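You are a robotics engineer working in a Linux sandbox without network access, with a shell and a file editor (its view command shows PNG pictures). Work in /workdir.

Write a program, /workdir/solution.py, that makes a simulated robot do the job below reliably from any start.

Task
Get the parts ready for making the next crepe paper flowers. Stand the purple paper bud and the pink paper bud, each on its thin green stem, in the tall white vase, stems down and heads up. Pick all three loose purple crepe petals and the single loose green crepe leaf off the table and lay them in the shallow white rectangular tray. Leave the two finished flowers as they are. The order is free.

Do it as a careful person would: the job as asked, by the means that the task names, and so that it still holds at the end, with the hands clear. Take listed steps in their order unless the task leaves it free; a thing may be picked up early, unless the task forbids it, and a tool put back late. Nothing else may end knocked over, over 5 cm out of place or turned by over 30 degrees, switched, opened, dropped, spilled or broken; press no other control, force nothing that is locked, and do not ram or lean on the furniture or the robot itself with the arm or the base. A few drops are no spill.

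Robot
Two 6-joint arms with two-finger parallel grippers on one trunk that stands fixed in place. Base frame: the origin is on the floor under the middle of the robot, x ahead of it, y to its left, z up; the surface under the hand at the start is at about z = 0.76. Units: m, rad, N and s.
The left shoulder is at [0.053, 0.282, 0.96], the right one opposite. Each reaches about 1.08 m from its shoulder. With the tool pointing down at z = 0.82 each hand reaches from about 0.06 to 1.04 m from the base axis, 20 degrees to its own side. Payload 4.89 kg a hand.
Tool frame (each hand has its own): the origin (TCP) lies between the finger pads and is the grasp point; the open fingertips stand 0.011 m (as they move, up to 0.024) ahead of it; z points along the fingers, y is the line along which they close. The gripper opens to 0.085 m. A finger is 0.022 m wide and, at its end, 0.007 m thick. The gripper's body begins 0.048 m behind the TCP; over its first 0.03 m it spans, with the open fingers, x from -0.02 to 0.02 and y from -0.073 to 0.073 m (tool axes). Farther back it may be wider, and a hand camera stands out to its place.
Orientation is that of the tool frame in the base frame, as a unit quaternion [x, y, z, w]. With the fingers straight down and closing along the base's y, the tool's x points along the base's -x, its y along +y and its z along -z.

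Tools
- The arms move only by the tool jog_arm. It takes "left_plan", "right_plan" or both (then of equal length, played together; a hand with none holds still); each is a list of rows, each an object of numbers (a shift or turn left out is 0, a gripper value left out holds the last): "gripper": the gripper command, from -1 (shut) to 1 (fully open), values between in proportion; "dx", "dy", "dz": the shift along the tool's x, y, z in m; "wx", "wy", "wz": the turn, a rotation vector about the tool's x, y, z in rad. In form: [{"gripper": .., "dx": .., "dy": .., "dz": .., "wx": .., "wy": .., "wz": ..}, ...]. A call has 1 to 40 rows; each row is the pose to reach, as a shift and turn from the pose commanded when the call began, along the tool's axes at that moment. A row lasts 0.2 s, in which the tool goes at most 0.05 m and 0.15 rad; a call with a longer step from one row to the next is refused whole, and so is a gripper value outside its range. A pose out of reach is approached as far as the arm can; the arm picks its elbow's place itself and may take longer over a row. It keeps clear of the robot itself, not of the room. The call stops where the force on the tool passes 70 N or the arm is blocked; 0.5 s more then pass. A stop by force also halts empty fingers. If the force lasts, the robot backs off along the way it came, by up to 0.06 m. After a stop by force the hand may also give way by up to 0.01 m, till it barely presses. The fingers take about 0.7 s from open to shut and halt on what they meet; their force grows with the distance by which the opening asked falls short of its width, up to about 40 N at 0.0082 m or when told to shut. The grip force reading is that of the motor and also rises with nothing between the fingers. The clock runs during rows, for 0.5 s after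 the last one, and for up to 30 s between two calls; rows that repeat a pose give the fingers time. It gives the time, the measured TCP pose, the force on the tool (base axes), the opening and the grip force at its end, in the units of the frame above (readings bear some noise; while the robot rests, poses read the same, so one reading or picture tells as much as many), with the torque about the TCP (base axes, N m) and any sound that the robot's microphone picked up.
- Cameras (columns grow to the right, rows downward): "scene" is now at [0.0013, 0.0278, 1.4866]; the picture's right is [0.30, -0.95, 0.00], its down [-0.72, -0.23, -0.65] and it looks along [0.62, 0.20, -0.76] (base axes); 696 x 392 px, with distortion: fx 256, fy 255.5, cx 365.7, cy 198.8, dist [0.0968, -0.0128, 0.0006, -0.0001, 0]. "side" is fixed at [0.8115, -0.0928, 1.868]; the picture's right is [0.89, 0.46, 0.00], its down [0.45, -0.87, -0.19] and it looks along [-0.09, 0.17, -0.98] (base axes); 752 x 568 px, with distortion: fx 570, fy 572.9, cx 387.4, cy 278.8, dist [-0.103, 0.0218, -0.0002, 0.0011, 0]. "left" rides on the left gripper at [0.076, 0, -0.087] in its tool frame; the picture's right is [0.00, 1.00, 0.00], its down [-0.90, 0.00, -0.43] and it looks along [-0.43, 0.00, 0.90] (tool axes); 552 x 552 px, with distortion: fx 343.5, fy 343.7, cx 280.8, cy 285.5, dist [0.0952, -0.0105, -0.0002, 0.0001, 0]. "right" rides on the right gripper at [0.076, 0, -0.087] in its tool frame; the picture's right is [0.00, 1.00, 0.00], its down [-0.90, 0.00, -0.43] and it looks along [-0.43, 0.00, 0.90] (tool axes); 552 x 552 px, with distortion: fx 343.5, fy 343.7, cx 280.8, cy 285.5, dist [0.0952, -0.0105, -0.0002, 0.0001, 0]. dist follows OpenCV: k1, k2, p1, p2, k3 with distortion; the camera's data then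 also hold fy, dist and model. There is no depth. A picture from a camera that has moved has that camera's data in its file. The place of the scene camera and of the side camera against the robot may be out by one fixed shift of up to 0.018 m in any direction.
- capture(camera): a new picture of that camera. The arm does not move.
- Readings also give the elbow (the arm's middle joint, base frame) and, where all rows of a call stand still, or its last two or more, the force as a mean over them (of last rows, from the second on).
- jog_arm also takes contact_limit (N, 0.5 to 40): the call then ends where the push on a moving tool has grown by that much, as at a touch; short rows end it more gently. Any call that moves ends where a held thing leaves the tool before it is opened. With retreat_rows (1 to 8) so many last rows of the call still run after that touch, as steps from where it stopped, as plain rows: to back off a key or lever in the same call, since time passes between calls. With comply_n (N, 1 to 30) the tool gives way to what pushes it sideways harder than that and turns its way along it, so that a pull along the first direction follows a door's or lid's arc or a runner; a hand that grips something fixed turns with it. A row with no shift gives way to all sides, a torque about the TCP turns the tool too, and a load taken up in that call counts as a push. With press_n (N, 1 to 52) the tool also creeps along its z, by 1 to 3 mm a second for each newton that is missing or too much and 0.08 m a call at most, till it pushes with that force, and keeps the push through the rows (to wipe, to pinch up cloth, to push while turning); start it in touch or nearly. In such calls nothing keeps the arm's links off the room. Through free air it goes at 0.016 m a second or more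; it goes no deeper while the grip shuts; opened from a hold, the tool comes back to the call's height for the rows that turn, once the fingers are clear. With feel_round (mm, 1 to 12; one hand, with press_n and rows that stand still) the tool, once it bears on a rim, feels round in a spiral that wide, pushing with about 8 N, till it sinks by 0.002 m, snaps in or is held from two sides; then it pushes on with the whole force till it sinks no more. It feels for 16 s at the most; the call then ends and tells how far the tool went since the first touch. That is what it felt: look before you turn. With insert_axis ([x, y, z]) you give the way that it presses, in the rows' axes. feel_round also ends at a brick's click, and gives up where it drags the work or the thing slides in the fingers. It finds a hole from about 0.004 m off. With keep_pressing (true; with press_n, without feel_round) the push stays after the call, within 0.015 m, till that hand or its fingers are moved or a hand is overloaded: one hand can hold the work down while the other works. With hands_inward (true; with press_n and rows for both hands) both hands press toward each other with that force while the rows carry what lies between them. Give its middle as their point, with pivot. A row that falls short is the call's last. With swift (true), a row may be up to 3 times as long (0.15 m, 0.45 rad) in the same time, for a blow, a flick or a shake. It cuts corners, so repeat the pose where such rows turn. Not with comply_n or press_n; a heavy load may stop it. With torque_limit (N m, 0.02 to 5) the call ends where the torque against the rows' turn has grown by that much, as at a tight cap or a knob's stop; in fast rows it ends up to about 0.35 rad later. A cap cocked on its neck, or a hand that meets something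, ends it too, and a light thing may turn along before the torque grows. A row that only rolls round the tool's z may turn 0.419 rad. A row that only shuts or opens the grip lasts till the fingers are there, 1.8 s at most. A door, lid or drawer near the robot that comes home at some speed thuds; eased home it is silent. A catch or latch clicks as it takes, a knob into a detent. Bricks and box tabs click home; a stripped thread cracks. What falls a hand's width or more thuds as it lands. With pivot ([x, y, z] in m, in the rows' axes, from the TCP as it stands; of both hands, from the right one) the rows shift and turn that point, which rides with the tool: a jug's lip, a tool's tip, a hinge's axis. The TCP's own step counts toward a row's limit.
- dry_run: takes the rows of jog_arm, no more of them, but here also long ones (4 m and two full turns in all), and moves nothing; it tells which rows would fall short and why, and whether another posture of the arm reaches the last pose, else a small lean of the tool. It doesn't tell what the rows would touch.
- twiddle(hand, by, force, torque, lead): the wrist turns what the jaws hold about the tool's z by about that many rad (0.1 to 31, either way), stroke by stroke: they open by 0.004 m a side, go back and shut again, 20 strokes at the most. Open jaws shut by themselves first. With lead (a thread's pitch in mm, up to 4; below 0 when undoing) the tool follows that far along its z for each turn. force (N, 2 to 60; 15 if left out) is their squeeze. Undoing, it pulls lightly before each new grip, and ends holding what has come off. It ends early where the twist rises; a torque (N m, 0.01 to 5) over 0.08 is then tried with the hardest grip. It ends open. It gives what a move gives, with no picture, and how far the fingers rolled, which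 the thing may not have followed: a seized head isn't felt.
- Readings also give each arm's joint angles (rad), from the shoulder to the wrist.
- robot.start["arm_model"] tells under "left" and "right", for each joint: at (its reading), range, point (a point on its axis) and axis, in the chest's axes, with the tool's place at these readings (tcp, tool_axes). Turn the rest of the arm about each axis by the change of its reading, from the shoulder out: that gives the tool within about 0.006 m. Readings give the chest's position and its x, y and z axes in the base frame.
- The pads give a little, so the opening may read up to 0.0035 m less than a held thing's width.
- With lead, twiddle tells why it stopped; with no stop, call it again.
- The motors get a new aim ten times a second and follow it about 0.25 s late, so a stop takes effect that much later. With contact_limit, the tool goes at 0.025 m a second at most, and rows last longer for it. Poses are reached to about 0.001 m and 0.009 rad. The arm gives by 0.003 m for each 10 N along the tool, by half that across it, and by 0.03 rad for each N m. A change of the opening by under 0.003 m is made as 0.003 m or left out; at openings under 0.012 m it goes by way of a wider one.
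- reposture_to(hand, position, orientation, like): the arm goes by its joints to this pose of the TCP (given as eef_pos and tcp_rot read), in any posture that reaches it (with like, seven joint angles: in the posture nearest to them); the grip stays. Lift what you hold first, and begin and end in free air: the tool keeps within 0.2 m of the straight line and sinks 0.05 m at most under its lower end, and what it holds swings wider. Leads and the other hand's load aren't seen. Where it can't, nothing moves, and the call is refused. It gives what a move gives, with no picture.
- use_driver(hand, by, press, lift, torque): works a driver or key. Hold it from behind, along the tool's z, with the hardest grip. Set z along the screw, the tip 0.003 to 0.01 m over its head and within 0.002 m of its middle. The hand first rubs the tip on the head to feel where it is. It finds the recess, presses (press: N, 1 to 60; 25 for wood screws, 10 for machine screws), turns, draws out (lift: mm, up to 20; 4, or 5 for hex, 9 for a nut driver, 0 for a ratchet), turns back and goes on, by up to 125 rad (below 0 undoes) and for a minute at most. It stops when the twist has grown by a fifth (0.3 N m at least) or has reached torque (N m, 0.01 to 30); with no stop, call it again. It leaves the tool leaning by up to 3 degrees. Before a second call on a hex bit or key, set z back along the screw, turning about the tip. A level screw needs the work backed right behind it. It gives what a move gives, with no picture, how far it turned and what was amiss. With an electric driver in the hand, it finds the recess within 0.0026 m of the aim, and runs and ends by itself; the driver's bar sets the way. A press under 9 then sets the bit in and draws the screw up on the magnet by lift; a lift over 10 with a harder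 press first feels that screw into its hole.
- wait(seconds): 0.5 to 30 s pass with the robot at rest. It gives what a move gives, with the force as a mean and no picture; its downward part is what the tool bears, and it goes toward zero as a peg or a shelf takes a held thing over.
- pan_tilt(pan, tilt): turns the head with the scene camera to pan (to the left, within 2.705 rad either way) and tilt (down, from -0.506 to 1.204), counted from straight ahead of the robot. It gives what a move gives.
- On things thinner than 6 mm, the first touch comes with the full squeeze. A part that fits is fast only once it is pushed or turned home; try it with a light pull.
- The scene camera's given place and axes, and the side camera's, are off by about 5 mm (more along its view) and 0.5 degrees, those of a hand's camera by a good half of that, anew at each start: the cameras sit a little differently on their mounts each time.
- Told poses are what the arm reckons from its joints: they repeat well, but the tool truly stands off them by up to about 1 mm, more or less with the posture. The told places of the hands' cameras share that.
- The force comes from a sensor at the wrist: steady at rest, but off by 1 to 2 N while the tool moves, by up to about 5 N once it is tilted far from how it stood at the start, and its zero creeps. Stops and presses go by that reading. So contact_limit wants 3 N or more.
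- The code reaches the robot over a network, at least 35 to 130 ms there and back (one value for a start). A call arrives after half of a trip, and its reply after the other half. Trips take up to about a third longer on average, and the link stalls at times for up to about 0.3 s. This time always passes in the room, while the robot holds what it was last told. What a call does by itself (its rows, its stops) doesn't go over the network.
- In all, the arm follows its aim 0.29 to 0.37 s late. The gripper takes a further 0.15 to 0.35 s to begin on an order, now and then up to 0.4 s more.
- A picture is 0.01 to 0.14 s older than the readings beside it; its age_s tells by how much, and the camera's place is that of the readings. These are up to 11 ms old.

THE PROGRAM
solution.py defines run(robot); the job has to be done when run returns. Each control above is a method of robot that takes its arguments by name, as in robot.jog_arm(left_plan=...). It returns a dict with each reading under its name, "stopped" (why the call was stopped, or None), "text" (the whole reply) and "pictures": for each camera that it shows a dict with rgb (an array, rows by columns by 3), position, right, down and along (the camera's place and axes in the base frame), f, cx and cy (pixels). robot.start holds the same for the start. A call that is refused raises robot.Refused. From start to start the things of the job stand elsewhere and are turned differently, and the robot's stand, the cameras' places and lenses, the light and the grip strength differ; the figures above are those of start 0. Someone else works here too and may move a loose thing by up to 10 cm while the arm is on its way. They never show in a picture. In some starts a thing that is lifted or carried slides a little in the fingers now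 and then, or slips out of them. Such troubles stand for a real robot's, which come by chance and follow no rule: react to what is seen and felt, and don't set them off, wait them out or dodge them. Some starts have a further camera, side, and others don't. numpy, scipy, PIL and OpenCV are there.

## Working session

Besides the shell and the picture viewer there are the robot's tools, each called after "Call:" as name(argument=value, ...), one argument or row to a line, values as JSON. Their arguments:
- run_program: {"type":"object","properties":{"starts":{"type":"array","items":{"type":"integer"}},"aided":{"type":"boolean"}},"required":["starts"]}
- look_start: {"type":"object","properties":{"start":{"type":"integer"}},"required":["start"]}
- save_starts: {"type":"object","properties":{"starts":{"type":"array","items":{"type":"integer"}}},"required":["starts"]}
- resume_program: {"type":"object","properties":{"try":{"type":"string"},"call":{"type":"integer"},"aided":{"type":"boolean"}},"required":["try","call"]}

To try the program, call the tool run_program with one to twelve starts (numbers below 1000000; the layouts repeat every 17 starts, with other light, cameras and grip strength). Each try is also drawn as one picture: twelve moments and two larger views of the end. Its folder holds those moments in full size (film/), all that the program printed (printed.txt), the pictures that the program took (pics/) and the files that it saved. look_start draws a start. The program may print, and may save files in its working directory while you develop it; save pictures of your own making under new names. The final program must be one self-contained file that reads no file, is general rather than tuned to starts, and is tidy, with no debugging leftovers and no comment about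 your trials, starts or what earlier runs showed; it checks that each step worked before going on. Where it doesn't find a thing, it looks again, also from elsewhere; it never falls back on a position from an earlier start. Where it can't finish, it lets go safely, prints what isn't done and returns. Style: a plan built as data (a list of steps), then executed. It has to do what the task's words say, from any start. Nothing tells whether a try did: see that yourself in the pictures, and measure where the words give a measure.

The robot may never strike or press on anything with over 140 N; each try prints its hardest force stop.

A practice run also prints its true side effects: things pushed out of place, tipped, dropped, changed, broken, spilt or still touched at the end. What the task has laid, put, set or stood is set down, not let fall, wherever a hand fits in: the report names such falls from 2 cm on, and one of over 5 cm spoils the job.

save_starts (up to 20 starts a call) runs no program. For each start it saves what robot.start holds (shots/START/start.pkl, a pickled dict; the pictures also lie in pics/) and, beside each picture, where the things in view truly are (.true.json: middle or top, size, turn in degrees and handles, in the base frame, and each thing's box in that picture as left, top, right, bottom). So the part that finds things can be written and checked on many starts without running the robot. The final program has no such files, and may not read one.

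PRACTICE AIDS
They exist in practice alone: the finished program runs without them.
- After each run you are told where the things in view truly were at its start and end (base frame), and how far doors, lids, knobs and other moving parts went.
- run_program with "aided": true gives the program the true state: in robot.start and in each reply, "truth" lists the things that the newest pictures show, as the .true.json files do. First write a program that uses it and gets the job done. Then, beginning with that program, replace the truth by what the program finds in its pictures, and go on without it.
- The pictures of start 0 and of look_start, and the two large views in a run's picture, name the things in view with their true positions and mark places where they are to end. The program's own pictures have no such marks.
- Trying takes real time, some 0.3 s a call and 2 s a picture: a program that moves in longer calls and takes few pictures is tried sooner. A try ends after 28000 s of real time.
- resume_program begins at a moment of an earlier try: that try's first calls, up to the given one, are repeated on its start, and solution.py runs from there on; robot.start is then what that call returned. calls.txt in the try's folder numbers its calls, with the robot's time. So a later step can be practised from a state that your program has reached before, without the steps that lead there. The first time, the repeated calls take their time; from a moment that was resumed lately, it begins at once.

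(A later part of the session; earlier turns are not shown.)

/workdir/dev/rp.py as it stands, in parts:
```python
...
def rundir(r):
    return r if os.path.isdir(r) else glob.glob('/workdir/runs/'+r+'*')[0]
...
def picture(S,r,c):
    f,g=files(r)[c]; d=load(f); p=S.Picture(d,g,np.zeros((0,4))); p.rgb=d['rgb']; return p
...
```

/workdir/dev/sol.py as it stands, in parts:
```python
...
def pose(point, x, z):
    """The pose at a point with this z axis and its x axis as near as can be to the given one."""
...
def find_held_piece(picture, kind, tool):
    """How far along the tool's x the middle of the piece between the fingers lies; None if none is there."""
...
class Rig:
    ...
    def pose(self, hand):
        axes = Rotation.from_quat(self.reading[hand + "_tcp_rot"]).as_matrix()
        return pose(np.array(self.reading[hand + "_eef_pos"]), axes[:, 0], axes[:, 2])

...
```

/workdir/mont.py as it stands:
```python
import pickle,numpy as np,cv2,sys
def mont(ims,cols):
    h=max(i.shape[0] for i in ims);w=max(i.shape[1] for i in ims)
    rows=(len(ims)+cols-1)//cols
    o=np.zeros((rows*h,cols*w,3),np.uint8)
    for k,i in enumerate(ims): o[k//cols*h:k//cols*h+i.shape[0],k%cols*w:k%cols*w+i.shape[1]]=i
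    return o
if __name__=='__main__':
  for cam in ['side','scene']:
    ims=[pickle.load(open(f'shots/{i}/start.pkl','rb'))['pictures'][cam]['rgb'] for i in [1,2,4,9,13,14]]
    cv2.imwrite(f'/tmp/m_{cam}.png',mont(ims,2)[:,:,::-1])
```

View /tmp/m.png

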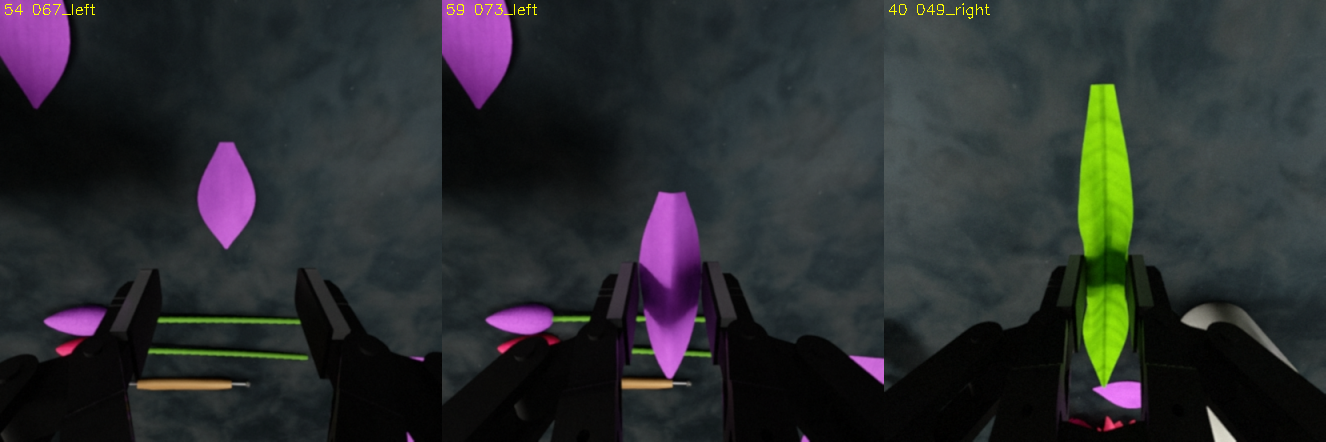

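```bash
cd /workdir && cat > dev/t_held.py <<'E'
import sys,re,glob,cv2,numpy as np
sys.path[:0]=['/workdir','/workdir/dev']
import sol as S, rp
from mont import mont
def tool_of(p):
    # tool pose from the camera data
    T=np.array([[0, 1, 0], [-0.903, 0, -0.43], [-0.43, 0, 0.903]])
    R=p.axes.T@T
    return S.pose(p.eye-R@S.CAMERA_IN_TOOL,R[:,0],R[:,2])
def cases(run):
    d=rp.rundir(run); out=[]; last=None; kind=None; truth=[]
    for l in open(d+'/log.txt'):
        m=re.match(r'\s+#(\d+) capture',l)
        if m: last=int(m[1]); truth=[]
        m=re.match(r'\s+truth crepe (\w+) \[(.*?)\]',l)
        if m: truth.append((m[1],np.array(eval(m[2]))))
        m=re.match(r'>> lay_in_tray \[., (\w+)',l)
        if m: kind=m[1]
        if '= find_held_piece' in l: out.append((last,kind,truth,l.split()[2]))
    return out
if __name__=='__main__':
    ims=[]
    for run in sys.argv[1:]:
        for c,kind,truth,res in cases(run):
            p=rp.picture(S,run,c); tool=tool_of(p)
            loc=[(np.linalg.inv(tool)@np.r_[t,1])[:3] for k,t in truth if k==kind]
            loc=min(loc,key=np.linalg.norm) if loc else None
            r=S.find_held_piece(p,kind,tool)
            print(run,c,kind,'logged',res[:6],'now',r if r is None else np.round(r,3),'true',None if loc is None else loc.round(3))
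            im=cv2.cvtColor(p.rgb,cv2.COLOR_RGB2BGR)[100:,150:400].copy(); cv2.putText(im,'%s %d'%(run[-3:],c),(3,14),0,0.5,(0,255,255),1); ims.append(cv2.resize(im,None,fx=.6,fy=.6,interpolation=cv2.INTER_AREA))
    cv2.imwrite('/tmp/m.png',mont(ims,10))
E
python dev/t_held.py 011_start0 011_start1 011_start2 011_start14; grep -v -E "truth|tries_at|find_vase|find_tray" runs/011_start1/log.txt | cut -c1-260 | sed -n '/#84 capture/,/#137 capture/p'
```

```text
011_start0 39 leaf logged 0.0029 now 0.002 true [-0.002 -0.001  0.02 ]
011_start0 41 leaf logged 0.0039 now 0.002 true [-0.003 -0.001  0.02 ]
011_start0 69 petal logged -0.013 now -0.012 true [-0.005  0.     0.008]
011_start0 72 petal logged -0.013 now -0.013 true [-0.003  0.     0.008]
011_start0 89 petal logged -0.014 now -0.014 true [-0.005  0.     0.01 ]
011_start0 91 petal logged 0.0 now 0.0 true [-0.003  0.002  0.011]
011_start0 106 petal logged -0.016 now 0.0 true [-0.004  0.001  0.01 ]
011_start0 108 petal logged 0.0 now 0.0 true [-0.002  0.002  0.01 ]
011_start1 40 leaf logged 0.0 now -0.001 true [-0.001 -0.001  0.019]
011_start1 44 leaf logged -0.001 now -0.001 true [-0.001 -0.001  0.02 ]
011_start1 60 petal logged 0.0 now None true [0.001 0.002 0.01 ]
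011_start1 62 petal logged None now None true [ 0.013 -0.003  0.021]
011_start1 63 petal logged None now None true [ 0.013 -0.003  0.02 ]
011_start1 84 petal logged 0.0 now 0.0 true [-0.001 -0.001  0.007]
011_start1 87 petal logged 0.0019 now 0.001 true [0.011 0.002 0.015]
011_start1 115 petal logged None now None true [-0.     0.007  0.118]
011_start1 116 petal logged None now None true [-0.     0.007  0.118]
011_start1 137 petal logged None now None true [0.045 0.004 0.109]
011_start1 158 petal logged None now None true [0.004 0.008 0.118]
011_start2 40 leaf logged 0.0020 now 0.001 true [-0.002 -0.002  0.02 ]
011_start2 43 leaf logged 0.0010 now 0.0 true [-0.002 -0.001  0.02 ]
011_start2 59 petal logged None now None true [ 0.005 -0.001  0.01 ]
011_start2 60 petal logged None now None true [ 0.005 -0.001  0.01 ]
011_start2 91 petal logged -0.014 now 0.0 true [ 0.    -0.001  0.007]
011_start2 94 petal logged -0.015 now 0.0 true [-0.    -0.001  0.007]
011_start2 110 petal logged 0.0 now 0.0 true [-0.003 -0.     0.007]
011_start2 113 petal logged -0.003 now -0.004 true [0.007 0.001 0.012]
011_start14 38 leaf logged -0.003 now -0.001 true [-0.001 -0.001  0.019]
011_start14 40 leaf logged -0.002 now -0.001 true [-0.001 -0.001  0.02 ]
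011_start14 69 petal logged None now None true [-0.002 -0.     0.008]
011_start14 70 petal logged None now None true [-0.002 -0.     0.008]
011_start14 92 petal logged 0.0 now 0.0 true [-0.001  0.002  0.007]
011_start14 95 petal logged 0.0 now 0.0 true [-0.001  0.002  0.007]
011_start14 119 petal logged -0.019 now -0.02 true [-0.003  0.     0.007]
011_start14 121 petal logged -0.022 now -0.02 true [-0.003  0.     0.007]
011_start14 147 petal logged -0.001 now -0.002 true [-0.002  0.005  0.02 ]
011_start14 149 petal logged 0.0 now 0.0 true [-0.002  0.005  0.02 ]
011_start14 151 petal logged 0.0029 now 0.004 true [-0.002  0.005  0.02 ]
   #84 capture right
>> check_piece [., right, .]
  = find_held_piece 0.0 (0.0s)
>> lay_piece [., right, petal]
  = plan_laying Pose([0.5718 0.0437 0.7914],x[-0.36 -0.93  0.  ],z[ 0.  0. -1.]) (0.0s)
   #85 right 4 rows  t 150.1 [0.7516, -0.0309, 0.8869] gap 0.0288 F [0.1, -0.1, -0.3] 
   #86 right 11 rows  t 153.0 [0.5716, 0.0428, 0.8956] gap 0.0288 F [0.6, 0.1, 0.1] 
   #87 capture right
>> check_piece [., right, .]
  = find_held_piece 0.0019999999999999983 (0.0s)
  = plan_laying Pose([0.5716 0.0486 0.7914],x[-0.36 -0.93  0.  ],z[ 0.  0. -1.]) (0.0s)
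>> set_down [., right, Pose([0.5716 0.0486 0.7914],x[-0.36 -0.93  0.  ],z[ 0.  0. -1.]), 0.053]
   #88 right 4 rows  t 154.8 [0.571, 0.0488, 0.8124] gap 0.0288 F [0.3, 0.0, 0.1] 
   #89 right 5 rows {'contact_limit': 3} t 156.7 [0.5722, 0.0484, 0.7929] gap 0.0288 F [0.2, 0.2, -0.2] stopped in row 5 (right hand): the force on the tool changed by as much as was asked; the commanded pose now lies on the row's line, as far along as t
   #90 right 2 rows  t 158.5 [0.5721, 0.0485, 0.793] gap 0.0528 F [0.1, 0.4, -0.2] 
>> lift [., right]
   #91 right 6 rows  t 160.4 [0.5719, 0.0483, 0.8977] gap 0.0528 F [0.2, -0.1, -0.5] 
>> look_at_tray [., right]
   #92 right 5 rows  t 162.2 [0.5805, 0.1112, 1.1036] gap 0.0848 F [0.2, -0.5, -0.6] 
   #93 capture right
  = look_at_tray . (0.2s)
  = attempt True (3.8s)
>> attempt [., [lay_in_tray, petal]]
>> lay_in_tray [., petal]
>> next_loose [., petal]
  = next_loose Piece([ 0.8379 -0.3629],84deg,88x46) (0.0s)
>> take_piece [., right, petal, Piece([ 0.8379 -0.3629],84deg,88x46)]
>> look_closer [., right, petal, Piece([ 0.8379 -0.3629],84deg,88x46)]
   #94 right 22 rows  t 167.7 [0.7965, -0.391, 1.0441] gap 0.0848 F [-1.0, 0.9, -0.2] 
   #95 right 1 rows  t 168.6 [0.806, -0.4151, 1.0437] gap 0.0848 F [-0.6, 0.4, -0.2] 
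   #96 capture right
>> find_again [., ., petal, Piece([ 0.8379 -0.3629],84deg,88x46), 0.12]
  = find_again Piece([ 0.8383 -0.3636],84deg,88x45) (0.0s)
  = look_closer [Piece([ 0.8383 -0.3636],84deg,88x45), .] (0.2s)
  = plan_slide [Pose([ 0.8285 -0.3626  0.7839],x[-0.99  0.1   0.  ],z[-0.  0. -1.]), [-0.0554  0.023   0.    ]] (0.2s)
   #97 right 16 rows  t 173.0 [0.8879, -0.3611, 0.8894] gap 0.0588 F [-0.3, -0.3, -0.3] 
   #98 right 2 rows  t 174.1 [0.8287, -0.3629, 0.8877] gap 0.0588 F [0.0, 0.1, -0.3] 
   #99 capture right
>> find_again [., ., petal, Piece([ 0.8383 -0.3636],84deg,88x45), 0.012]
  = find_again Piece([ 0.8377 -0.3626],84deg,87x45) (0.0s)
>> slide [., right, Pose([ 0.8278 -0.3616  0.7839],x[-0.99  0.1   0.  ],z[-0.  0. -1.]), [-0.0554  0.023   0.    ]]
   #100 right 1 rows  t 175.8 [0.8288, -0.3628, 0.8881] gap 0.0144 F [0.4, 0.0, -0.2] 
>> land [., right, Pose([ 0.8278 -0.3616  0.7839],x[-0.99  0.1   0.  ],z[-0.  0. -1.])]
   #101 right 4 rows  t 177.3 [0.8279, -0.3617, 0.8] gap 0.0144 F [-0.2, 0.5, 0.0] 
   #102 right 6 rows {'contact_limit': 3} t 179.1 [0.8281, -0.3618, 0.7848] gap 0.0144 F [-0.3, 0.0, 1.5] stopped in row 6 (right hand): the force on the tool changed by as much as was asked; the commanded pose now lies on the row's line, as far along as t
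   #103 right 7 rows {'press_n': 3} t 181.3 [0.7725, -0.3389, 0.7847] gap 0.0144 F [1.8, 0.0, 4.1] 
>> lift [., right]
   #104 right 6 rows  t 183.2 [0.772, -0.3388, 0.888] gap 0.0144 F [-0.1, -0.2, -0.4] 
>> look_closer [., right, petal, Piece([ 0.7829 -0.3406],84deg,88x45)]
   #105 right 3 rows  t 185.3 [0.8923, -0.3388, 0.888] gap 0.0853 F [-0.1, 0.0, -0.2] 
   #106 right 11 rows  t 188.5 [0.7977, -0.279, 1.0434] gap 0.0853 F [1.0, 0.1, -0.7] 
   #107 capture right
>> find_again [., ., petal, Piece([ 0.7829 -0.3406],84deg,88x45), 0.12]
  = find_again Piece([ 0.7821 -0.3406],84deg,88x45) (0.0s)
  = look_closer [Piece([ 0.7821 -0.3406],84deg,88x45), .] (0.2s)
   #108 right 2 rows  t 189.9 [0.7824, -0.3404, 0.9999] gap 0.0592 F [0.0, 0.2, 0.2] 
   #109 right 3 rows  t 191.2 [0.782, -0.3401, 0.8847] gap 0.0592 F [0.0, 0.8, 0.3] 
   #110 capture right
>> find_again [., ., petal, Piece([ 0.7821 -0.3406],84deg,88x45), 0.012]
  = find_again Piece([ 0.7809 -0.3416],84deg,86x44) (0.0s)
>> squeeze [., right, petal, Pose([ 0.7809 -0.3416  0.7796],x[-0.1  -0.99  0.  ],z[-0. -0. -1.])]
>> land [., right, Pose([ 0.7809 -0.3416  0.7796],x[-0.1  -0.99  0.  ],z[-0. -0. -1.])]
   #111 right 4 rows  t 193.1 [0.7811, -0.3425, 0.7956] gap 0.0592 F [0.0, 0.2, 0.0] 
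   #112 right 6 rows {'contact_limit': 3} t 194.9 [0.7807, -0.3413, 0.7787] gap 0.0592 F [0.1, 0.4, 1.1] stopped in row 6 (right hand): the force on the tool changed by as much as was asked; the commanded pose now lies on the row's line, as far along as t
   #113 right 5 rows {'press_n': 3} t 206.9 [0.781, -0.3419, 0.7832] gap 0.0291 F [-0.1, -0.1, 2.3] 
>> lift [., right]
   #114 right 6 rows  t 208.8 [0.7805, -0.3419, 0.8865] gap 0.0296 F [0.7, 0.1, -0.7] 
   #115 capture right
>> check_piece [., right, .]
  = find_held_piece None (0.0s)
!! FAILED Failed('the petal is not between the fingers')
>> get_clear [.]
>> draw_back [., left]
>> draw_back [., right]
   #116 capture right
  = find_held_piece None (0.0s)
>> put_back [., left]
>> put_back [., right]
   #117 right 2 rows  t 210.3 [0.8224, -0.3844, 0.8868] gap 0.0296 F [-0.3, 0.7, -0.6] 
   #118 right 13 rows  t 213.6 [0.4189, -0.4995, 1.2182] gap 0.0296 F [0.5, 0.3, -0.4] 
>> lay_in_tray [., petal]
>> next_loose [., petal]
>> survey [., petal]
   #119 left 8 rows  t 216.2 [0.5543, 0.1724, 1.2119] gap 0.0853 F [-0.2, -0.1, 0.5] 
   #120 capture left
   #121 right 6 rows  t 218.3 [0.5593, -0.2843, 1.2109] gap 0.0853 F [0.0, -0.1, -0.6] 
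   #122 capture right
   #123 left 5 rows  t 220.4 [0.7456, 0.1341, 1.2035] gap 0.0853 F [-0.3, 0.1, -1.0] 
   #124 capture left
   #125 right 6 rows  t 222.5 [0.8006, -0.2912, 1.2125] gap 0.0853 F [-0.4, 0.5, 0.0] 
   #126 capture right
  = next_loose Piece([ 0.7741 -0.3393],85deg,89x41) (2.2s)
   #127 left 11 rows  t 227.3 [0.4202, 0.4999, 1.2195] gap 0.0853 F [-0.6, 0.0, -0.4] 
>> take_piece [., right, petal, Piece([ 0.7741 -0.3393],85deg,89x41)]
>> look_closer [., right, petal, Piece([ 0.7741 -0.3393],85deg,89x41)]
   #128 right 10 rows  t 230.2 [0.8015, -0.3919, 1.0439] gap 0.0853 F [-0.2, 0.6, 0.0] 
   #129 capture right
>> find_again [., ., petal, Piece([ 0.7741 -0.3393],85deg,89x41), 0.12]
  = find_again Piece([ 0.7748 -0.34  ],85deg,90x40) (0.0s)
  = look_closer [Piece([ 0.7748 -0.34  ],85deg,90x40), .] (0.2s)
   #130 right 20 rows  t 235.2 [0.8953, -0.3407, 0.8857] gap 0.0545 F [0.0, 0.4, 0.1] 
   #131 right 3 rows  t 236.6 [0.7743, -0.3401, 0.8851] gap 0.0545 F [-0.3, 0.1, 0.0] 
   #132 capture right
>> find_again [., ., petal, Piece([ 0.7748 -0.34  ],85deg,90x40), 0.012]
  = find_again Piece([ 0.7739 -0.3374],84deg,91x39) (0.0s)
>> squeeze [., right, petal, Pose([ 0.7739 -0.3374  0.7807],x[-0.1 -1.   0. ],z[-0. -0. -1.])]
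>> land [., right, Pose([ 0.7739 -0.3374  0.7807],x[-0.1 -1.   0. ],z[-0. -0. -1.])]
   #133 right 4 rows  t 238.2 [0.7742, -0.3375, 0.7964] gap 0.0545 F [0.0, 0.7, 0.3] 
   #134 right 6 rows {'contact_limit': 3} t 240.1 [0.7743, -0.3377, 0.7797] gap 0.054 F [-0.8, 0.4, 0.6] stopped in row 6 (right hand): the force on the tool changed by as much as was asked; the commanded pose now lies on the row's line, as far along as t
   #135 right 5 rows {'press_n': 3} t 242.1 [0.7736, -0.3371, 0.7833] gap 0.0284 F [-0.5, -0.1, 4.4] 
>> lift [., right]
   #136 right 6 rows  t 243.8 [0.7739, -0.3374, 0.8779] gap 0.0312 F [-0.3, 0.5, -0.7] stopped in row 6 (right hand): the held thing left the tool; the commanded pose is now the measured one
!! FAILED Failed('the right hand did not get to its place (stopped in row 6 (right hand): the held thing left the tool; the commanded pose is now the measured one)')
>> get_clear [.]
>> draw_back [., left]
>> draw_back [., right]
   #137 capture right
```

View /tmp/m.png

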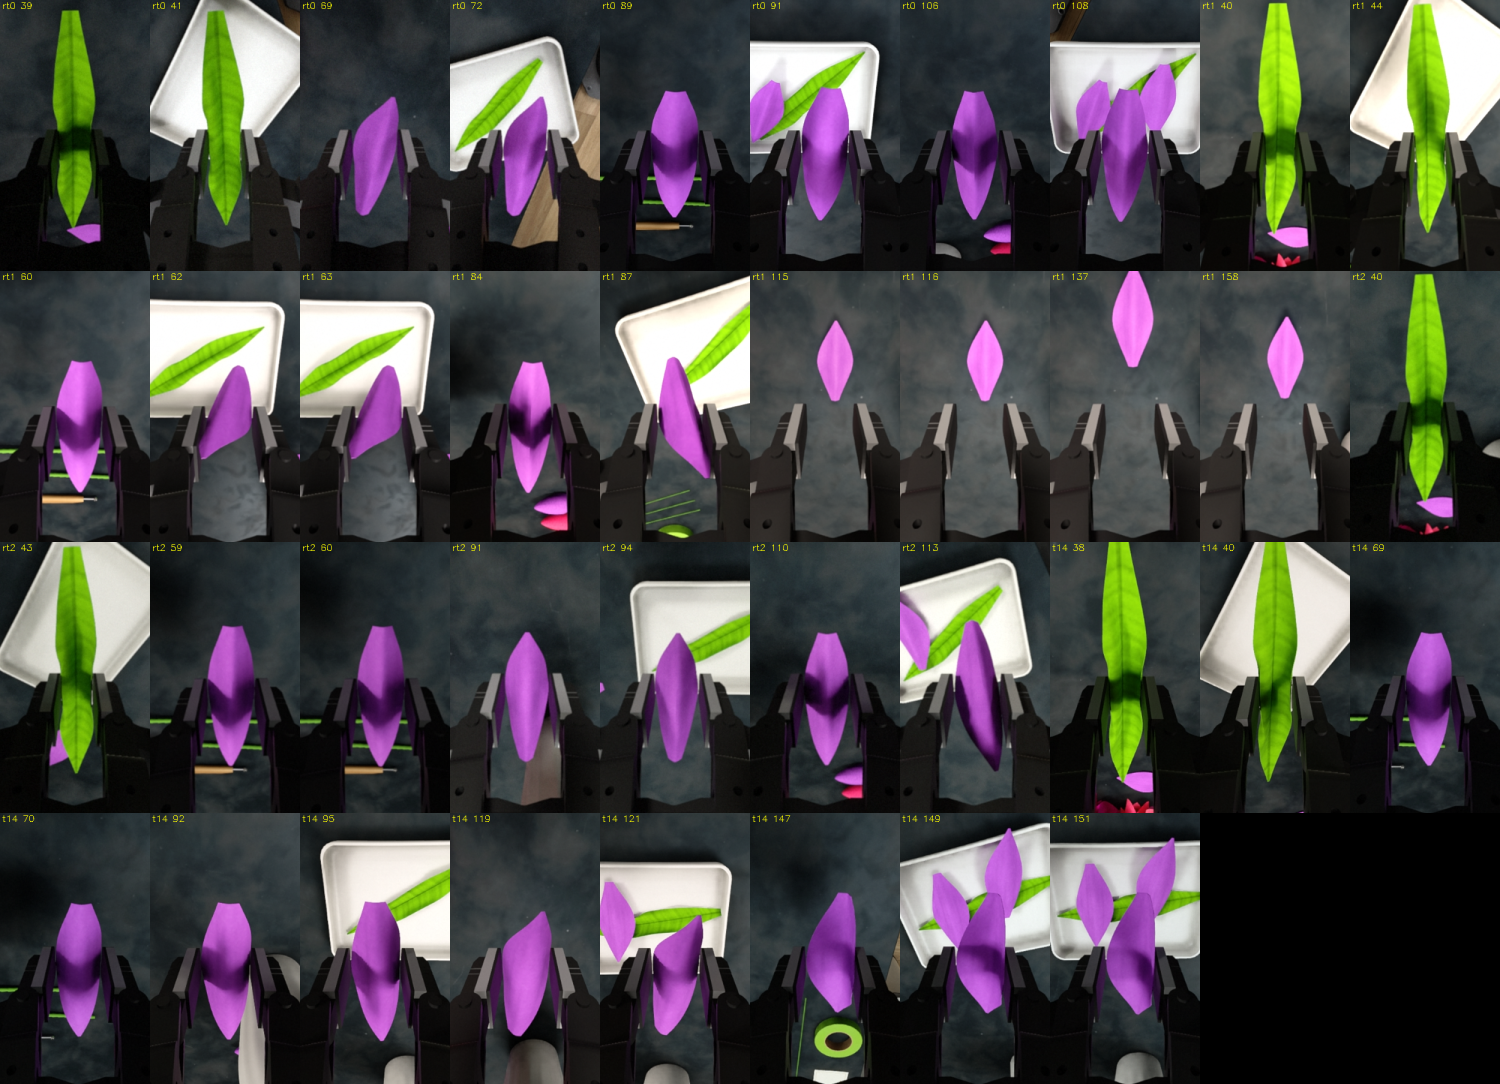

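```bash
cd /workdir && ls runs; cat dev/xlib.py dev/e2.py dev/e3.py dev/e4.py; for r in runs/00[1-7]*; do echo == $r; grep -E -i "open" $r/printed.txt | cut -c1-170 | head -40; done
```

```text
003_start0
004_start0
005_start0
006_start0
007_start34
007_start35
007_start36
007_start37
007_start38
007_start39
007_start43
007_start44
007_start46
007_start47
007_start48
007_start49
008_start0
009_start0
010_start0
010_start1
010_start14
010_start2
011_start0
011_start1
011_start14
011_start2
import numpy as np, cv2, time
from scipy.spatial.transform import Rotation as Rot
np.set_printoptions(precision=4, suppress=True, linewidth=160)
def unit(v):
    v=np.asarray(v,float); return v/np.linalg.norm(v)
def frame(x,z):
    z=unit(z); x=np.asarray(x,float); x=unit(x-z*(x@z)); return np.column_stack([x,np.cross(z,x),z])
class X:
    def __init__(s,robot):
        s.r=robot; s.last=robot.start; s.n=0
    def pose(s,h):
        return np.array(s.last[h+'_eef_pos']),Rot.from_quat(s.last[h+'_tcp_rot']).as_matrix()
    def rep(s,h,tag=''):
        l=s.last
        print(tag,'t',l['t'],'p',l[h+'_eef_pos'],'F',l[h+'_contact_force'],'gap',l[h+'_finger_gap'],'gf',l[h+'_finger_force'],'stop',l['stopped'],list(l.get('pictures',{})))
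    def jog(s,h,rows,tag='',**k):
        s.last=s.r.jog_arm(**{h+'_plan':rows},**k); s.rep(h,tag); return s.last
    def go(s,h,p,R=None,g=None,step=0.04,tag='go',**k):
        p0,R0=s.pose(h)
        R=R0 if R is None else R
        d=R0.T@(np.asarray(p)-p0); w=Rot.from_matrix(R0.T@R).as_rotvec()
        n=max(1,int(np.ceil(max(np.linalg.norm(d)/step,np.linalg.norm(w)/0.14))))
        rows=[]
        for i in range(1,n+1):
            a=d*i/n;b=w*i/n
            r=dict(dx=a[0],dy=a[1],dz=a[2],wx=b[0],wy=b[1],wz=b[2]); r={k_:float(v) for k_,v in r.items()}
            if g is not None: r['gripper']=g
            rows.append(r)
        return s.jog(h,rows,tag,**k)
    def cap(s,c):
        r=s.r.capture(camera=c); return r['pictures'][c]
def G(w): return 2*w/0.085-1
def truth(robot,name):
    return [t for t in robot.start['truth'] if t['name']==name]
def pinch(x,h,p,R,w=0.03,f=5):
    x.go(h,p+[0,0,0.15],R,g=G(w)); x.cap(h)
    x.go(h,p+[0,0,0.04],R)
    x.go(h,p+[0,0,0.01],R,step=0.004,contact_limit=3);x.cap(h)
    x.jog(h,[{}]*2+[{'gripper':-1}]*3,'shut',press_n=f);x.cap(h)
    x.go(h,p+[0,0,0.15],R,step=0.02);x.cap(h)
def lay(x,h,p,R,z):
    x.go(h,[p[0],p[1],0.91],R); x.cap(h)
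    x.go(h,[p[0],p[1],z+0.01],R)
    x.go(h,[p[0],p[1],z],R,step=0.003,contact_limit=3); x.cap(h)
    x.jog(h,[{'gripper':G(w)} for w in (0.012,0.02,0.03,0.04,0.04)]); x.cap(h)
    x.go(h,[p[0],p[1],0.91],R,step=0.02); x.cap(h)
    print([t for t in x.r.capture(camera='side')['truth'] if 'crepe' in t['name']])
def run(robot):
    x=X(robot)
    h='left'; x.go('right',[0.5,-0.35,1.15])
    D=[0,0,-1]
    a=np.radians(-147); u=np.array([np.cos(a),np.sin(a),0]); v=np.array([-u[1],u[0],0]); c=np.array([0.484,0.07,0.76])
    pinch(x,h,np.array([0.717,0.032,0.76]),frame([-1,0.15,0],D))
    lay(x,h,c+0.04*u,frame(-v,D),0.796)
    pinch(x,h,np.array([0.813,0.156,0.76]),frame([0,1,0],D),w=0.035)
    lay(x,h,c-0.04*u,frame(u,D),0.796)
    x.go(h,[0.5,0.35,1.15],frame([-1,0,0],D))
    h='right'
    pinch(x,h,np.array([0.65,-0.25,0.76]),frame([-1,0,0],D),w=0.04)
    a+=np.radians(-30)
    lay(x,h,c,frame([np.cos(a),np.sin(a),0],D),0.798)
    x.go(h,[0.5,-0.3,1.15],frame([-1,0,0],D))
    # gripper portraits
    x.go('left',[0.6,0.15,1.0],frame([-1,0,0],D),g=G(0.03))
    x.go('right',[0.6,-0.15,1.15],frame([-0.0,-0.3,-1],[0,1,-0.5])); x.cap('right')
    x.go('left',[0.6,0.15,1.0],frame([0,1,0],D),g=G(0.03)); x.cap('right')
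    x.jog('left',[{'gripper':G(0.015)}]); x.cap('right')
    x.jog('left',[{'gripper':G(0.045)}]); x.cap('right')
    x.go('left',[0.5,0.35,1.15],frame([-1,0,0],D),g=1)
    x.go('right',[0.85,-0.12,1.1],frame([-1,-0.3,0],[0.5,0.15,-1])); x.cap('right')
    x.go('right',[0.75,-0.14,0.92],frame([0,0,-1],[1,0.25,-0.45])); x.cap('right')
    x.go('right',[0.5,-0.3,1.15],frame([-1,0,0],D))
    x.go('left',[0.9,0.16,0.9],frame([0,1,0],[0.2,-0.1,-1])); x.cap('left')
    x.go('left',[0.9,0.08,0.85],frame([0,1,0],[0.3,-0.1,-1])); x.cap('left')
def state(x,p):
    T=[t for t in x.r.capture(camera='side')['truth'] if 'crepe' in t['name']]
    t=min(T,key=lambda t:np.linalg.norm(np.array(t['centre'][:2])-p[:2])); print('   STATE',t['centre'],t['top_z'],t['lies_open'])
def trial(x,h,p,R,w0,w1,f=3):
    print('TRIAL',p,w0,w1)
    x.go(h,p+[0,0,0.04],R,g=G(w0),tag='')
    x.go(h,p+[0,0,0.01],R,step=0.004,contact_limit=3)
    x.jog(h,[{'gripper':G(w)} for w in np.linspace(w0,w1,6)[1:]],'shut',press_n=f);x.cap(h)
    x.go(h,p+[0,0,0.15],R,step=0.02)
    x.go(h,p+[0,0.1,0.15],R);x.go(h,p+[0,0,0.15],R);x.cap(h)
    x.go(h,p+[0,0,0.03],R,step=0.02)
    x.jog(h,[{'gripper':G(w)} for w in np.linspace(w1,w0,4)[1:]])
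    x.go(h,p+[0,0,0.12],R);x.cap(h)
def run(robot):
    x=X(robot); D=[0,0,-1]
    h='left'; x.go('right',[0.5,-0.35,1.15])
    a=np.array([0.567,-0.068,0.76]); b=np.array([0.663,0.056,0.76]); c=np.array([0.737,-0.314,0.76]); d=np.array([0.5,-0.35,0.76])
    a,b,c,d=[q+[0.15,0.1,0] for q in (a,b,c,d)]
    x.go(h,a+[0,0,0.15],frame([-1,0.15,0],D))
    trial(x,h,a,frame([-1,0.15,0],D),0.062,0.036)
    trial(x,h,b,frame([-1,-0.08,0],D),0.062,0.026)
    x.go(h,[0.5,0.35,1.15],frame([-1,0,0],D)); state(x,a); state(x,b)
    h='right'
    x.go(h,d+[0,0,0.15],frame([-1,0,0],D))
    trial(x,h,d,frame([-1,0,0],D),0.046,0.02)
    x.go(h,c+[0,0,0.15],frame([-0.09,-1,0],D))
    trial(x,h,c,frame([-0.09,-1,0],D),0.062,0.016)
    x.go(h,[0.5,-0.45,1.15],frame([-1,0,0],D)); state(x,d); state(x,c)
def state(x,name,p):
    T=[t for t in x.r.capture(camera='side')['truth'] if name in t['name']]
    if not T: print('   STATE none'); return
    t=min(T,key=lambda t:np.linalg.norm(np.array(t['centre'][:2])-p[:2])); print('   STATE',{k:v for k,v in t.items() if k not in('corners',)})
def run(robot):
    x=X(robot); D=[0,0,-1]; Z=np.array([0,0,1.])
    h='right'; c=np.array([0.875,-0.214,0.76]); R=frame([-1,0,0],D)
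    x.go(h,c+[0,0,0.15],R,g=G(0.016)); x.cap(h)
    x.go(h,c+[0,0,0.04]); x.go(h,c+[0,0,0.01],R,step=0.004,contact_limit=3)
    x.go(h,x.pose(h)[0]+[-0.06,0,0],R,step=0.01,press_n=3,tag='drag'); x.cap(h)
    x.go(h,c+[-0.06,0,0.15]); x.cap(h)
    x.go(h,[0.5,-0.35,1.15]); state(x,'petal',c)
    # far pink bud, rolled grasp
    h='left'; ph=np.radians(15); z=np.array([np.sin(ph),0,-np.cos(ph)]); R=frame([0.017,1,0],z)
    s=np.array([0.975,0.14,0.7665]); p=s-0.021*z
    x.go(h,p-0.12*z,R,g=G(0.016)); x.go(h,p-0.025*z,R); x.cap(h)
    x.go(h,p-0.012*Z,R,step=0.004,contact_limit=3); x.cap(h)
    x.jog(h,[{'gripper':-1}],'shut'); x.cap(h)
    x.go(h,p-0.15*z,R,step=0.02); x.cap(h)
    x.go(h,[0.7,0.2,1.15],R)
    H=np.array([0.62,0.0,1.17]); a=np.radians(55)
    zg=np.array([np.cos(a),-np.sin(a),0]); x.go(h,H-0.021*zg,frame(-Z,zg)); x.cap(h); print(x.last['left_joint angles'])
    th=np.radians(45); zr=np.array([np.cos(a)*np.cos(th),np.sin(a)*np.cos(th),-np.sin(th)]); Rr=frame(-Z,zr)
    q=H+(0.168-0.115)*Z-0.015*zr
    x.go('right',q-0.1*zr,Rr,g=G(0.035)); x.cap('right'); print(x.last['right_joint angles']); state(x,'bud',H)
    x.go('right',q,Rr,step=0.02); x.cap('right'); x.cap('left'); x.cap('scene'); x.rep('left')
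    x.jog('right',[{'gripper':-1}],'shut'); x.rep('left')
    x.jog('left',[{'gripper':G(0.03)}],'open'); x.rep('right')
    x.go('left',H-0.2*zg,frame(-Z,zg)); x.cap('left'); x.cap('right'); state(x,'bud',H)
    x.go('left',[0.6,0.2,1.2],frame(-Z,[1,-0.5,-0.3]))
    V=np.array([0.99,-0.079,0.95]); a=np.radians(25)
    zr=np.array([np.cos(a)*np.cos(th),np.sin(a)*np.cos(th),-np.sin(th)]); Rr=frame(-Z,zr); f=np.array([np.cos(a),np.sin(a),0])
    q=V+0.2*Z-0.015*zr
    x.go('right',q-0.08*f,Rr); x.cap('right'); x.cap('left'); print(x.last['right_joint angles'])
    x.go('right',q,Rr); x.cap('right');print(x.last['right_joint angles'])
    x.go('right',q-0.15*Z,Rr,step=0.02); x.cap('right')
    x.go('right',q-0.215*Z,Rr,step=0.004,contact_limit=3); x.cap('right'); x.cap('left')
    x.jog('right',[{'gripper':G(0.014)}],'open'); x.cap('right')
    x.go('right',x.pose('right')[0]-0.15*zr,Rr,step=0.02); x.cap('right'); x.cap('left'); state(x,'bud',V)
== runs/003_start0
== runs/004_start0
[{'name': 'crepe petal', 'centre': [0.887, -0.214, 0.761], 'corners': [[0.897, -0.171, 0.76], [0.887, -0.17, 0.76], [0.882, -0.258, 0.76], [0.884, -0.258, 0.76]], 'top_z'
[{'name': 'crepe petal', 'centre': [0.887, -0.214, 0.761], 'corners': [[0.897, -0.171, 0.76], [0.887, -0.17, 0.76], [0.882, -0.258, 0.76], [0.884, -0.258, 0.76]], 'top_z'
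[{'name': 'crepe petal', 'centre': [0.887, -0.214, 0.761], 'corners': [[0.897, -0.171, 0.76], [0.887, -0.17, 0.76], [0.882, -0.258, 0.76], [0.884, -0.258, 0.76]], 'top_z'
== runs/005_start0
== runs/006_start0
   STATE {'name': 'crepe petal', 'centre': [0.828, -0.214, 0.761], 'top_z': 0.763, 'own_corners': [[0.815, -0.189, 0.761], [0.809, -0.229, 0.762], [0.844, -0.233, 0.762],
open t 39.7 p [0.6069, 0.0167, 1.1704] F [2.3, -0.4, -0.1] gap 0.03 gf 0.0 stop None []
open t 57.3 p [0.9807, -0.0836, 0.9512] F [-1.9, 1.7, -2.9] gap 0.014 gf 0.0 stop None []
== runs/007_start34
== runs/007_start35
== runs/007_start36
== runs/007_start37
== runs/007_start38
== runs/007_start39
== runs/007_start43
== runs/007_start44
== runs/007_start46
== runs/007_start47
== runs/007_start48
== runs/007_start49
```

```bash
cd /workdir && awk '/#107 capture/,0' runs/011_start1/log.txt | grep -E "capture|crepe petal \[0.[78]|rows" | cut -c1-200 | tail -75
```

```text
   #107 capture right
        truth crepe petal [0.781, -0.341, 0.761] {'lies_open': 1.0}
   #108 right 2 rows  t 189.9 [0.7824, -0.3404, 0.9999] gap 0.0592 F [0.0, 0.2, 0.2] 
   #109 right 3 rows  t 191.2 [0.782, -0.3401, 0.8847] gap 0.0592 F [0.0, 0.8, 0.3] 
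   #110 capture right
        truth crepe petal [0.781, -0.341, 0.761] {'lies_open': 1.0}
   #111 right 4 rows  t 193.1 [0.7811, -0.3425, 0.7956] gap 0.0592 F [0.0, 0.2, 0.0] 
   #112 right 6 rows {'contact_limit': 3} t 194.9 [0.7807, -0.3413, 0.7787] gap 0.0592 F [0.1, 0.4, 1.1] stopped in row 6 (right hand): the force on the tool changed by as much as was asked; the comma
   #113 right 5 rows {'press_n': 3} t 206.9 [0.781, -0.3419, 0.7832] gap 0.0291 F [-0.1, -0.1, 2.3] 
   #114 right 6 rows  t 208.8 [0.7805, -0.3419, 0.8865] gap 0.0296 F [0.7, 0.1, -0.7] 
   #115 capture right
        truth crepe petal [0.774, -0.341, 0.767] {'lies_open': 1.0}
   #116 capture right
        truth crepe petal [0.774, -0.341, 0.767] {'lies_open': 1.0}
   #117 right 2 rows  t 210.3 [0.8224, -0.3844, 0.8868] gap 0.0296 F [-0.3, 0.7, -0.6] 
   #118 right 13 rows  t 213.6 [0.4189, -0.4995, 1.2182] gap 0.0296 F [0.5, 0.3, -0.4] 
   #119 left 8 rows  t 216.2 [0.5543, 0.1724, 1.2119] gap 0.0853 F [-0.2, -0.1, 0.5] 
   #120 capture left
        truth crepe petal [0.774, -0.341, 0.767] {'lies_open': 1.0}
   #121 right 6 rows  t 218.3 [0.5593, -0.2843, 1.2109] gap 0.0853 F [0.0, -0.1, -0.6] 
   #122 capture right
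        truth crepe petal [0.774, -0.341, 0.767] {'lies_open': 1.0}
   #123 left 5 rows  t 220.4 [0.7456, 0.1341, 1.2035] gap 0.0853 F [-0.3, 0.1, -1.0] 
   #124 capture left
        truth crepe petal [0.774, -0.341, 0.767] {'lies_open': 1.0}
   #125 right 6 rows  t 222.5 [0.8006, -0.2912, 1.2125] gap 0.0853 F [-0.4, 0.5, 0.0] 
   #126 capture right
        truth crepe petal [0.774, -0.341, 0.767] {'lies_open': 1.0}
   #127 left 11 rows  t 227.3 [0.4202, 0.4999, 1.2195] gap 0.0853 F [-0.6, 0.0, -0.4] 
   #128 right 10 rows  t 230.2 [0.8015, -0.3919, 1.0439] gap 0.0853 F [-0.2, 0.6, 0.0] 
   #129 capture right
        truth crepe petal [0.774, -0.341, 0.767] {'lies_open': 1.0}
   #130 right 20 rows  t 235.2 [0.8953, -0.3407, 0.8857] gap 0.0545 F [0.0, 0.4, 0.1] 
   #131 right 3 rows  t 236.6 [0.7743, -0.3401, 0.8851] gap 0.0545 F [-0.3, 0.1, 0.0] 
   #132 capture right
        truth crepe petal [0.774, -0.341, 0.767] {'lies_open': 1.0}
   #133 right 4 rows  t 238.2 [0.7742, -0.3375, 0.7964] gap 0.0545 F [0.0, 0.7, 0.3] 
   #134 right 6 rows {'contact_limit': 3} t 240.1 [0.7743, -0.3377, 0.7797] gap 0.054 F [-0.8, 0.4, 0.6] stopped in row 6 (right hand): the force on the tool changed by as much as was asked; the comma
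   #135 right 5 rows {'press_n': 3} t 242.1 [0.7736, -0.3371, 0.7833] gap 0.0284 F [-0.5, -0.1, 4.4] 
   #136 right 6 rows  t 243.8 [0.7739, -0.3374, 0.8779] gap 0.0312 F [-0.3, 0.5, -0.7] stopped in row 6 (right hand): the held thing left the tool; the commanded pose is now the measured one
   #137 capture right
        truth crepe petal [0.766, -0.382, 0.767] {'lies_open': 1.0}
   #138 right 3 rows  t 245.3 [0.7733, -0.3373, 1.0001] gap 0.0312 F [0.0, 0.3, -0.9] 
   #139 right 12 rows  t 248.5 [0.4201, -0.4989, 1.2201] gap 0.0312 F [0.2, 0.3, -0.2] 
   #140 left 8 rows  t 250.9 [0.5538, 0.1727, 1.2111] gap 0.0853 F [0.5, -0.2, 0.2] 
   #141 capture left
        truth crepe petal [0.766, -0.382, 0.767] {'lies_open': 1.0}
   #142 right 6 rows  t 253.0 [0.5588, -0.2843, 1.212] gap 0.0853 F [-0.2, 0.7, -0.4] 
   #143 capture right
        truth crepe petal [0.766, -0.382, 0.767] {'lies_open': 1.0}
   #144 left 5 rows  t 254.9 [0.7457, 0.1343, 1.2035] gap 0.0853 F [-0.1, -0.5, -1.0] 
   #145 capture left
        truth crepe petal [0.766, -0.382, 0.767] {'lies_open': 1.0}
   #146 right 6 rows  t 257.2 [0.8002, -0.2923, 1.2113] gap 0.0853 F [0.0, 0.2, -0.1] 
   #147 capture right
        truth crepe petal [0.766, -0.382, 0.767] {'lies_open': 1.0}
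   #148 left 11 rows  t 262.0 [0.4199, 0.5, 1.2205] gap 0.0853 F [-0.4, -0.5, 0.3] 
   #149 right 10 rows  t 264.8 [0.7912, -0.4348, 1.0444] gap 0.0853 F [-0.5, 0.8, 0.0] 
   #150 capture right
        truth crepe petal [0.766, -0.382, 0.767] {'lies_open': 1.0}
   #151 right 21 rows  t 270.0 [0.7668, -0.4415, 0.8851] gap 0.0532 F [0.0, 0.4, 0.3] 
   #152 right 2 rows  t 271.1 [0.7672, -0.3808, 0.8853] gap 0.0532 F [-0.4, 0.3, 0.1] 
   #153 capture right
        truth crepe petal [0.766, -0.382, 0.767] {'lies_open': 1.0}
   #154 right 4 rows  t 272.8 [0.766, -0.3782, 0.797] gap 0.0532 F [-0.1, 0.6, 0.7] 
   #155 right 6 rows {'contact_limit': 3} t 274.7 [0.7656, -0.3779, 0.7799] gap 0.0532 F [-0.1, -0.1, 1.7] stopped in row 6 (right hand): the force on the tool changed by as much as was asked; the com
   #156 right 5 rows {'press_n': 3} t 282.2 [0.7656, -0.378, 0.7829] gap 0.0291 F [0.0, 0.1, 2.8] 
   #157 right 6 rows  t 284.2 [0.7657, -0.378, 0.8865] gap 0.0296 F [0.0, 0.1, -0.6] 
   #158 capture right
        truth crepe petal [0.758, -0.381, 0.767] {'lies_open': 0.99}
```

```bash
cd /workdir && python - <<'E'
import ast,re
for l in open('runs/004_start0/printed.txt'):
    if l.startswith('[{'):
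        for t in ast.literal_eval(l): print(t['name'],t['centre'],t['top_z'],t['lies_open'], [k for k in t])
        print()
    elif l.startswith('shut'): print(l.strip())
E
grep -E "TRIAL|STATE|shut" runs/005_start0/printed.txt; ls runs/004_start0/pics | head -60 | tr '\n' ' '; cat dev/m.py
```

```text
shut t 11.7 p [0.7178, 0.0318, 0.7853] F [0.4, 1.0, 4.5] gap 0.0015 gf 39.7 stop None []
crepe petal [0.887, -0.214, 0.761] 0.763 1.0 ['name', 'centre', 'corners', 'top_z', 'own_corners', 'lies_open']
crepe petal [0.451, 0.049, 0.772] 0.78 0.49 ['name', 'centre', 'corners', 'top_z', 'own_corners', 'lies_open']
crepe petal [0.813, 0.156, 0.761] 0.763 1.0 ['name', 'centre', 'corners', 'top_z', 'own_corners', 'lies_open']
crepe leaf [0.65, -0.25, 0.762] 0.768 1.0 ['name', 'centre', 'corners', 'top_z', 'own_corners', 'lies_open']

shut t 34.9 p [0.8138, 0.1557, 0.7855] F [-0.8, 0.2, 5.0] gap 0.0015 gf 40.1 stop None []
crepe petal [0.887, -0.214, 0.761] 0.763 1.0 ['name', 'centre', 'corners', 'top_z', 'own_corners', 'lies_open']
crepe petal [0.451, 0.049, 0.772] 0.78 0.49 ['name', 'centre', 'corners', 'top_z', 'own_corners', 'lies_open']
crepe petal [0.515, 0.091, 0.768] 0.781 0.62 ['name', 'centre', 'corners', 'top_z', 'own_corners', 'lies_open']
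crepe leaf [0.65, -0.25, 0.762] 0.768 1.0 ['name', 'centre', 'corners', 'top_z', 'own_corners', 'lies_open']

shut t 60.4 p [0.6508, -0.2506, 0.7845] F [1.3, 1.4, 4.5] gap 0.0015 gf 40.0 stop None []
crepe petal [0.887, -0.214, 0.761] 0.763 1.0 ['name', 'centre', 'corners', 'top_z', 'own_corners', 'lies_open']
crepe petal [0.451, 0.045, 0.773] 0.784 0.52 ['name', 'centre', 'corners', 'top_z', 'own_corners', 'lies_open']
crepe petal [0.514, 0.09, 0.768] 0.781 0.64 ['name', 'centre', 'corners', 'top_z', 'own_corners', 'lies_open']
crepe leaf [0.48, 0.063, 0.775] 0.788 0.72 ['name', 'centre', 'corners', 'top_z', 'own_corners', 'lies_open']

TRIAL [0.717 0.032 0.76 ] 0.062 0.036
shut t 11.4 p [0.7178, 0.0321, 0.7829] F [-0.1, 0.2, 4.5] gap 0.0356 gf 0.6 stop None []
TRIAL [0.813 0.156 0.76 ] 0.062 0.026
shut t 42.7 p [0.8128, 0.1555, 0.7837] F [0.1, 0.1, 2.6] gap 0.0252 gf 0.0 stop None []
   STATE [0.716, 0.032, 0.763] 0.765 1.0
   STATE [0.814, 0.155, 0.768] 0.773 0.98
TRIAL [ 0.65 -0.25  0.76] 0.046 0.02
shut t 70.5 p [0.6506, -0.2504, 0.7843] F [0.0, -0.1, 3.7] gap 0.02 gf 0.9 stop None []
TRIAL [ 0.887 -0.214  0.76 ] 0.062 0.016
shut t 89.7 p [0.8898, -0.2137, 0.8084] F [-0.4, 0.7, 0.8] gap 0.016 gf 0.0 stop None []
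   STATE [0.649, -0.252, 0.763] 0.771 1.0
   STATE [0.887, -0.214, 0.761] 0.763 1.0
000_left.json 000_left.png 000_right.json 000_right.png 000_scene.json 000_scene.png 000_side.json 000_side.png 003_left.json 003_left.png 007_left.json 007_left.png 010_left.json 010_left.png 012_left.json 012_left.png 014_left.json 014_left.png 018_left.json 018_left.png 020_left.json 020_left.png 023_left.json 023_left.png 024_side.json 024_side.png 026_left.json 026_left.png 030_left.json 030_left.png 032_left.json 032_left.png 035_left.json 035_left.png 037_left.json 037_left.png 041_left.json 041_left.png 043_left.json 043_left.png 046_left.json 046_left.png 047_side.json 047_side.png 051_right.json 051_right.png 054_right.json 054_right.png 057_right.json 057_right.png 059_right.json 059_right.png 062_right.json 062_right.png 065_right.json 065_right.png 068_right.json 068_right.png 070_right.json 070_right.png import sys,cv2,numpy as np,os
sys.path.insert(0,'/workdir')
from mont import mont
cols=int(sys.argv[1]); sc=float(sys.argv[2]); ims=[]
for f in sys.argv[3:]:
    i=cv2.imread(f); i=cv2.resize(i,None,fx=sc,fy=sc,interpolation=cv2.INTER_AREA)
    cv2.putText(i,os.path.basename(f)[:-4],(3,14),0,0.5,(0,255,255),1); ims.append(i)
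cv2.imwrite('/tmp/m.png',mont(ims,cols))
```

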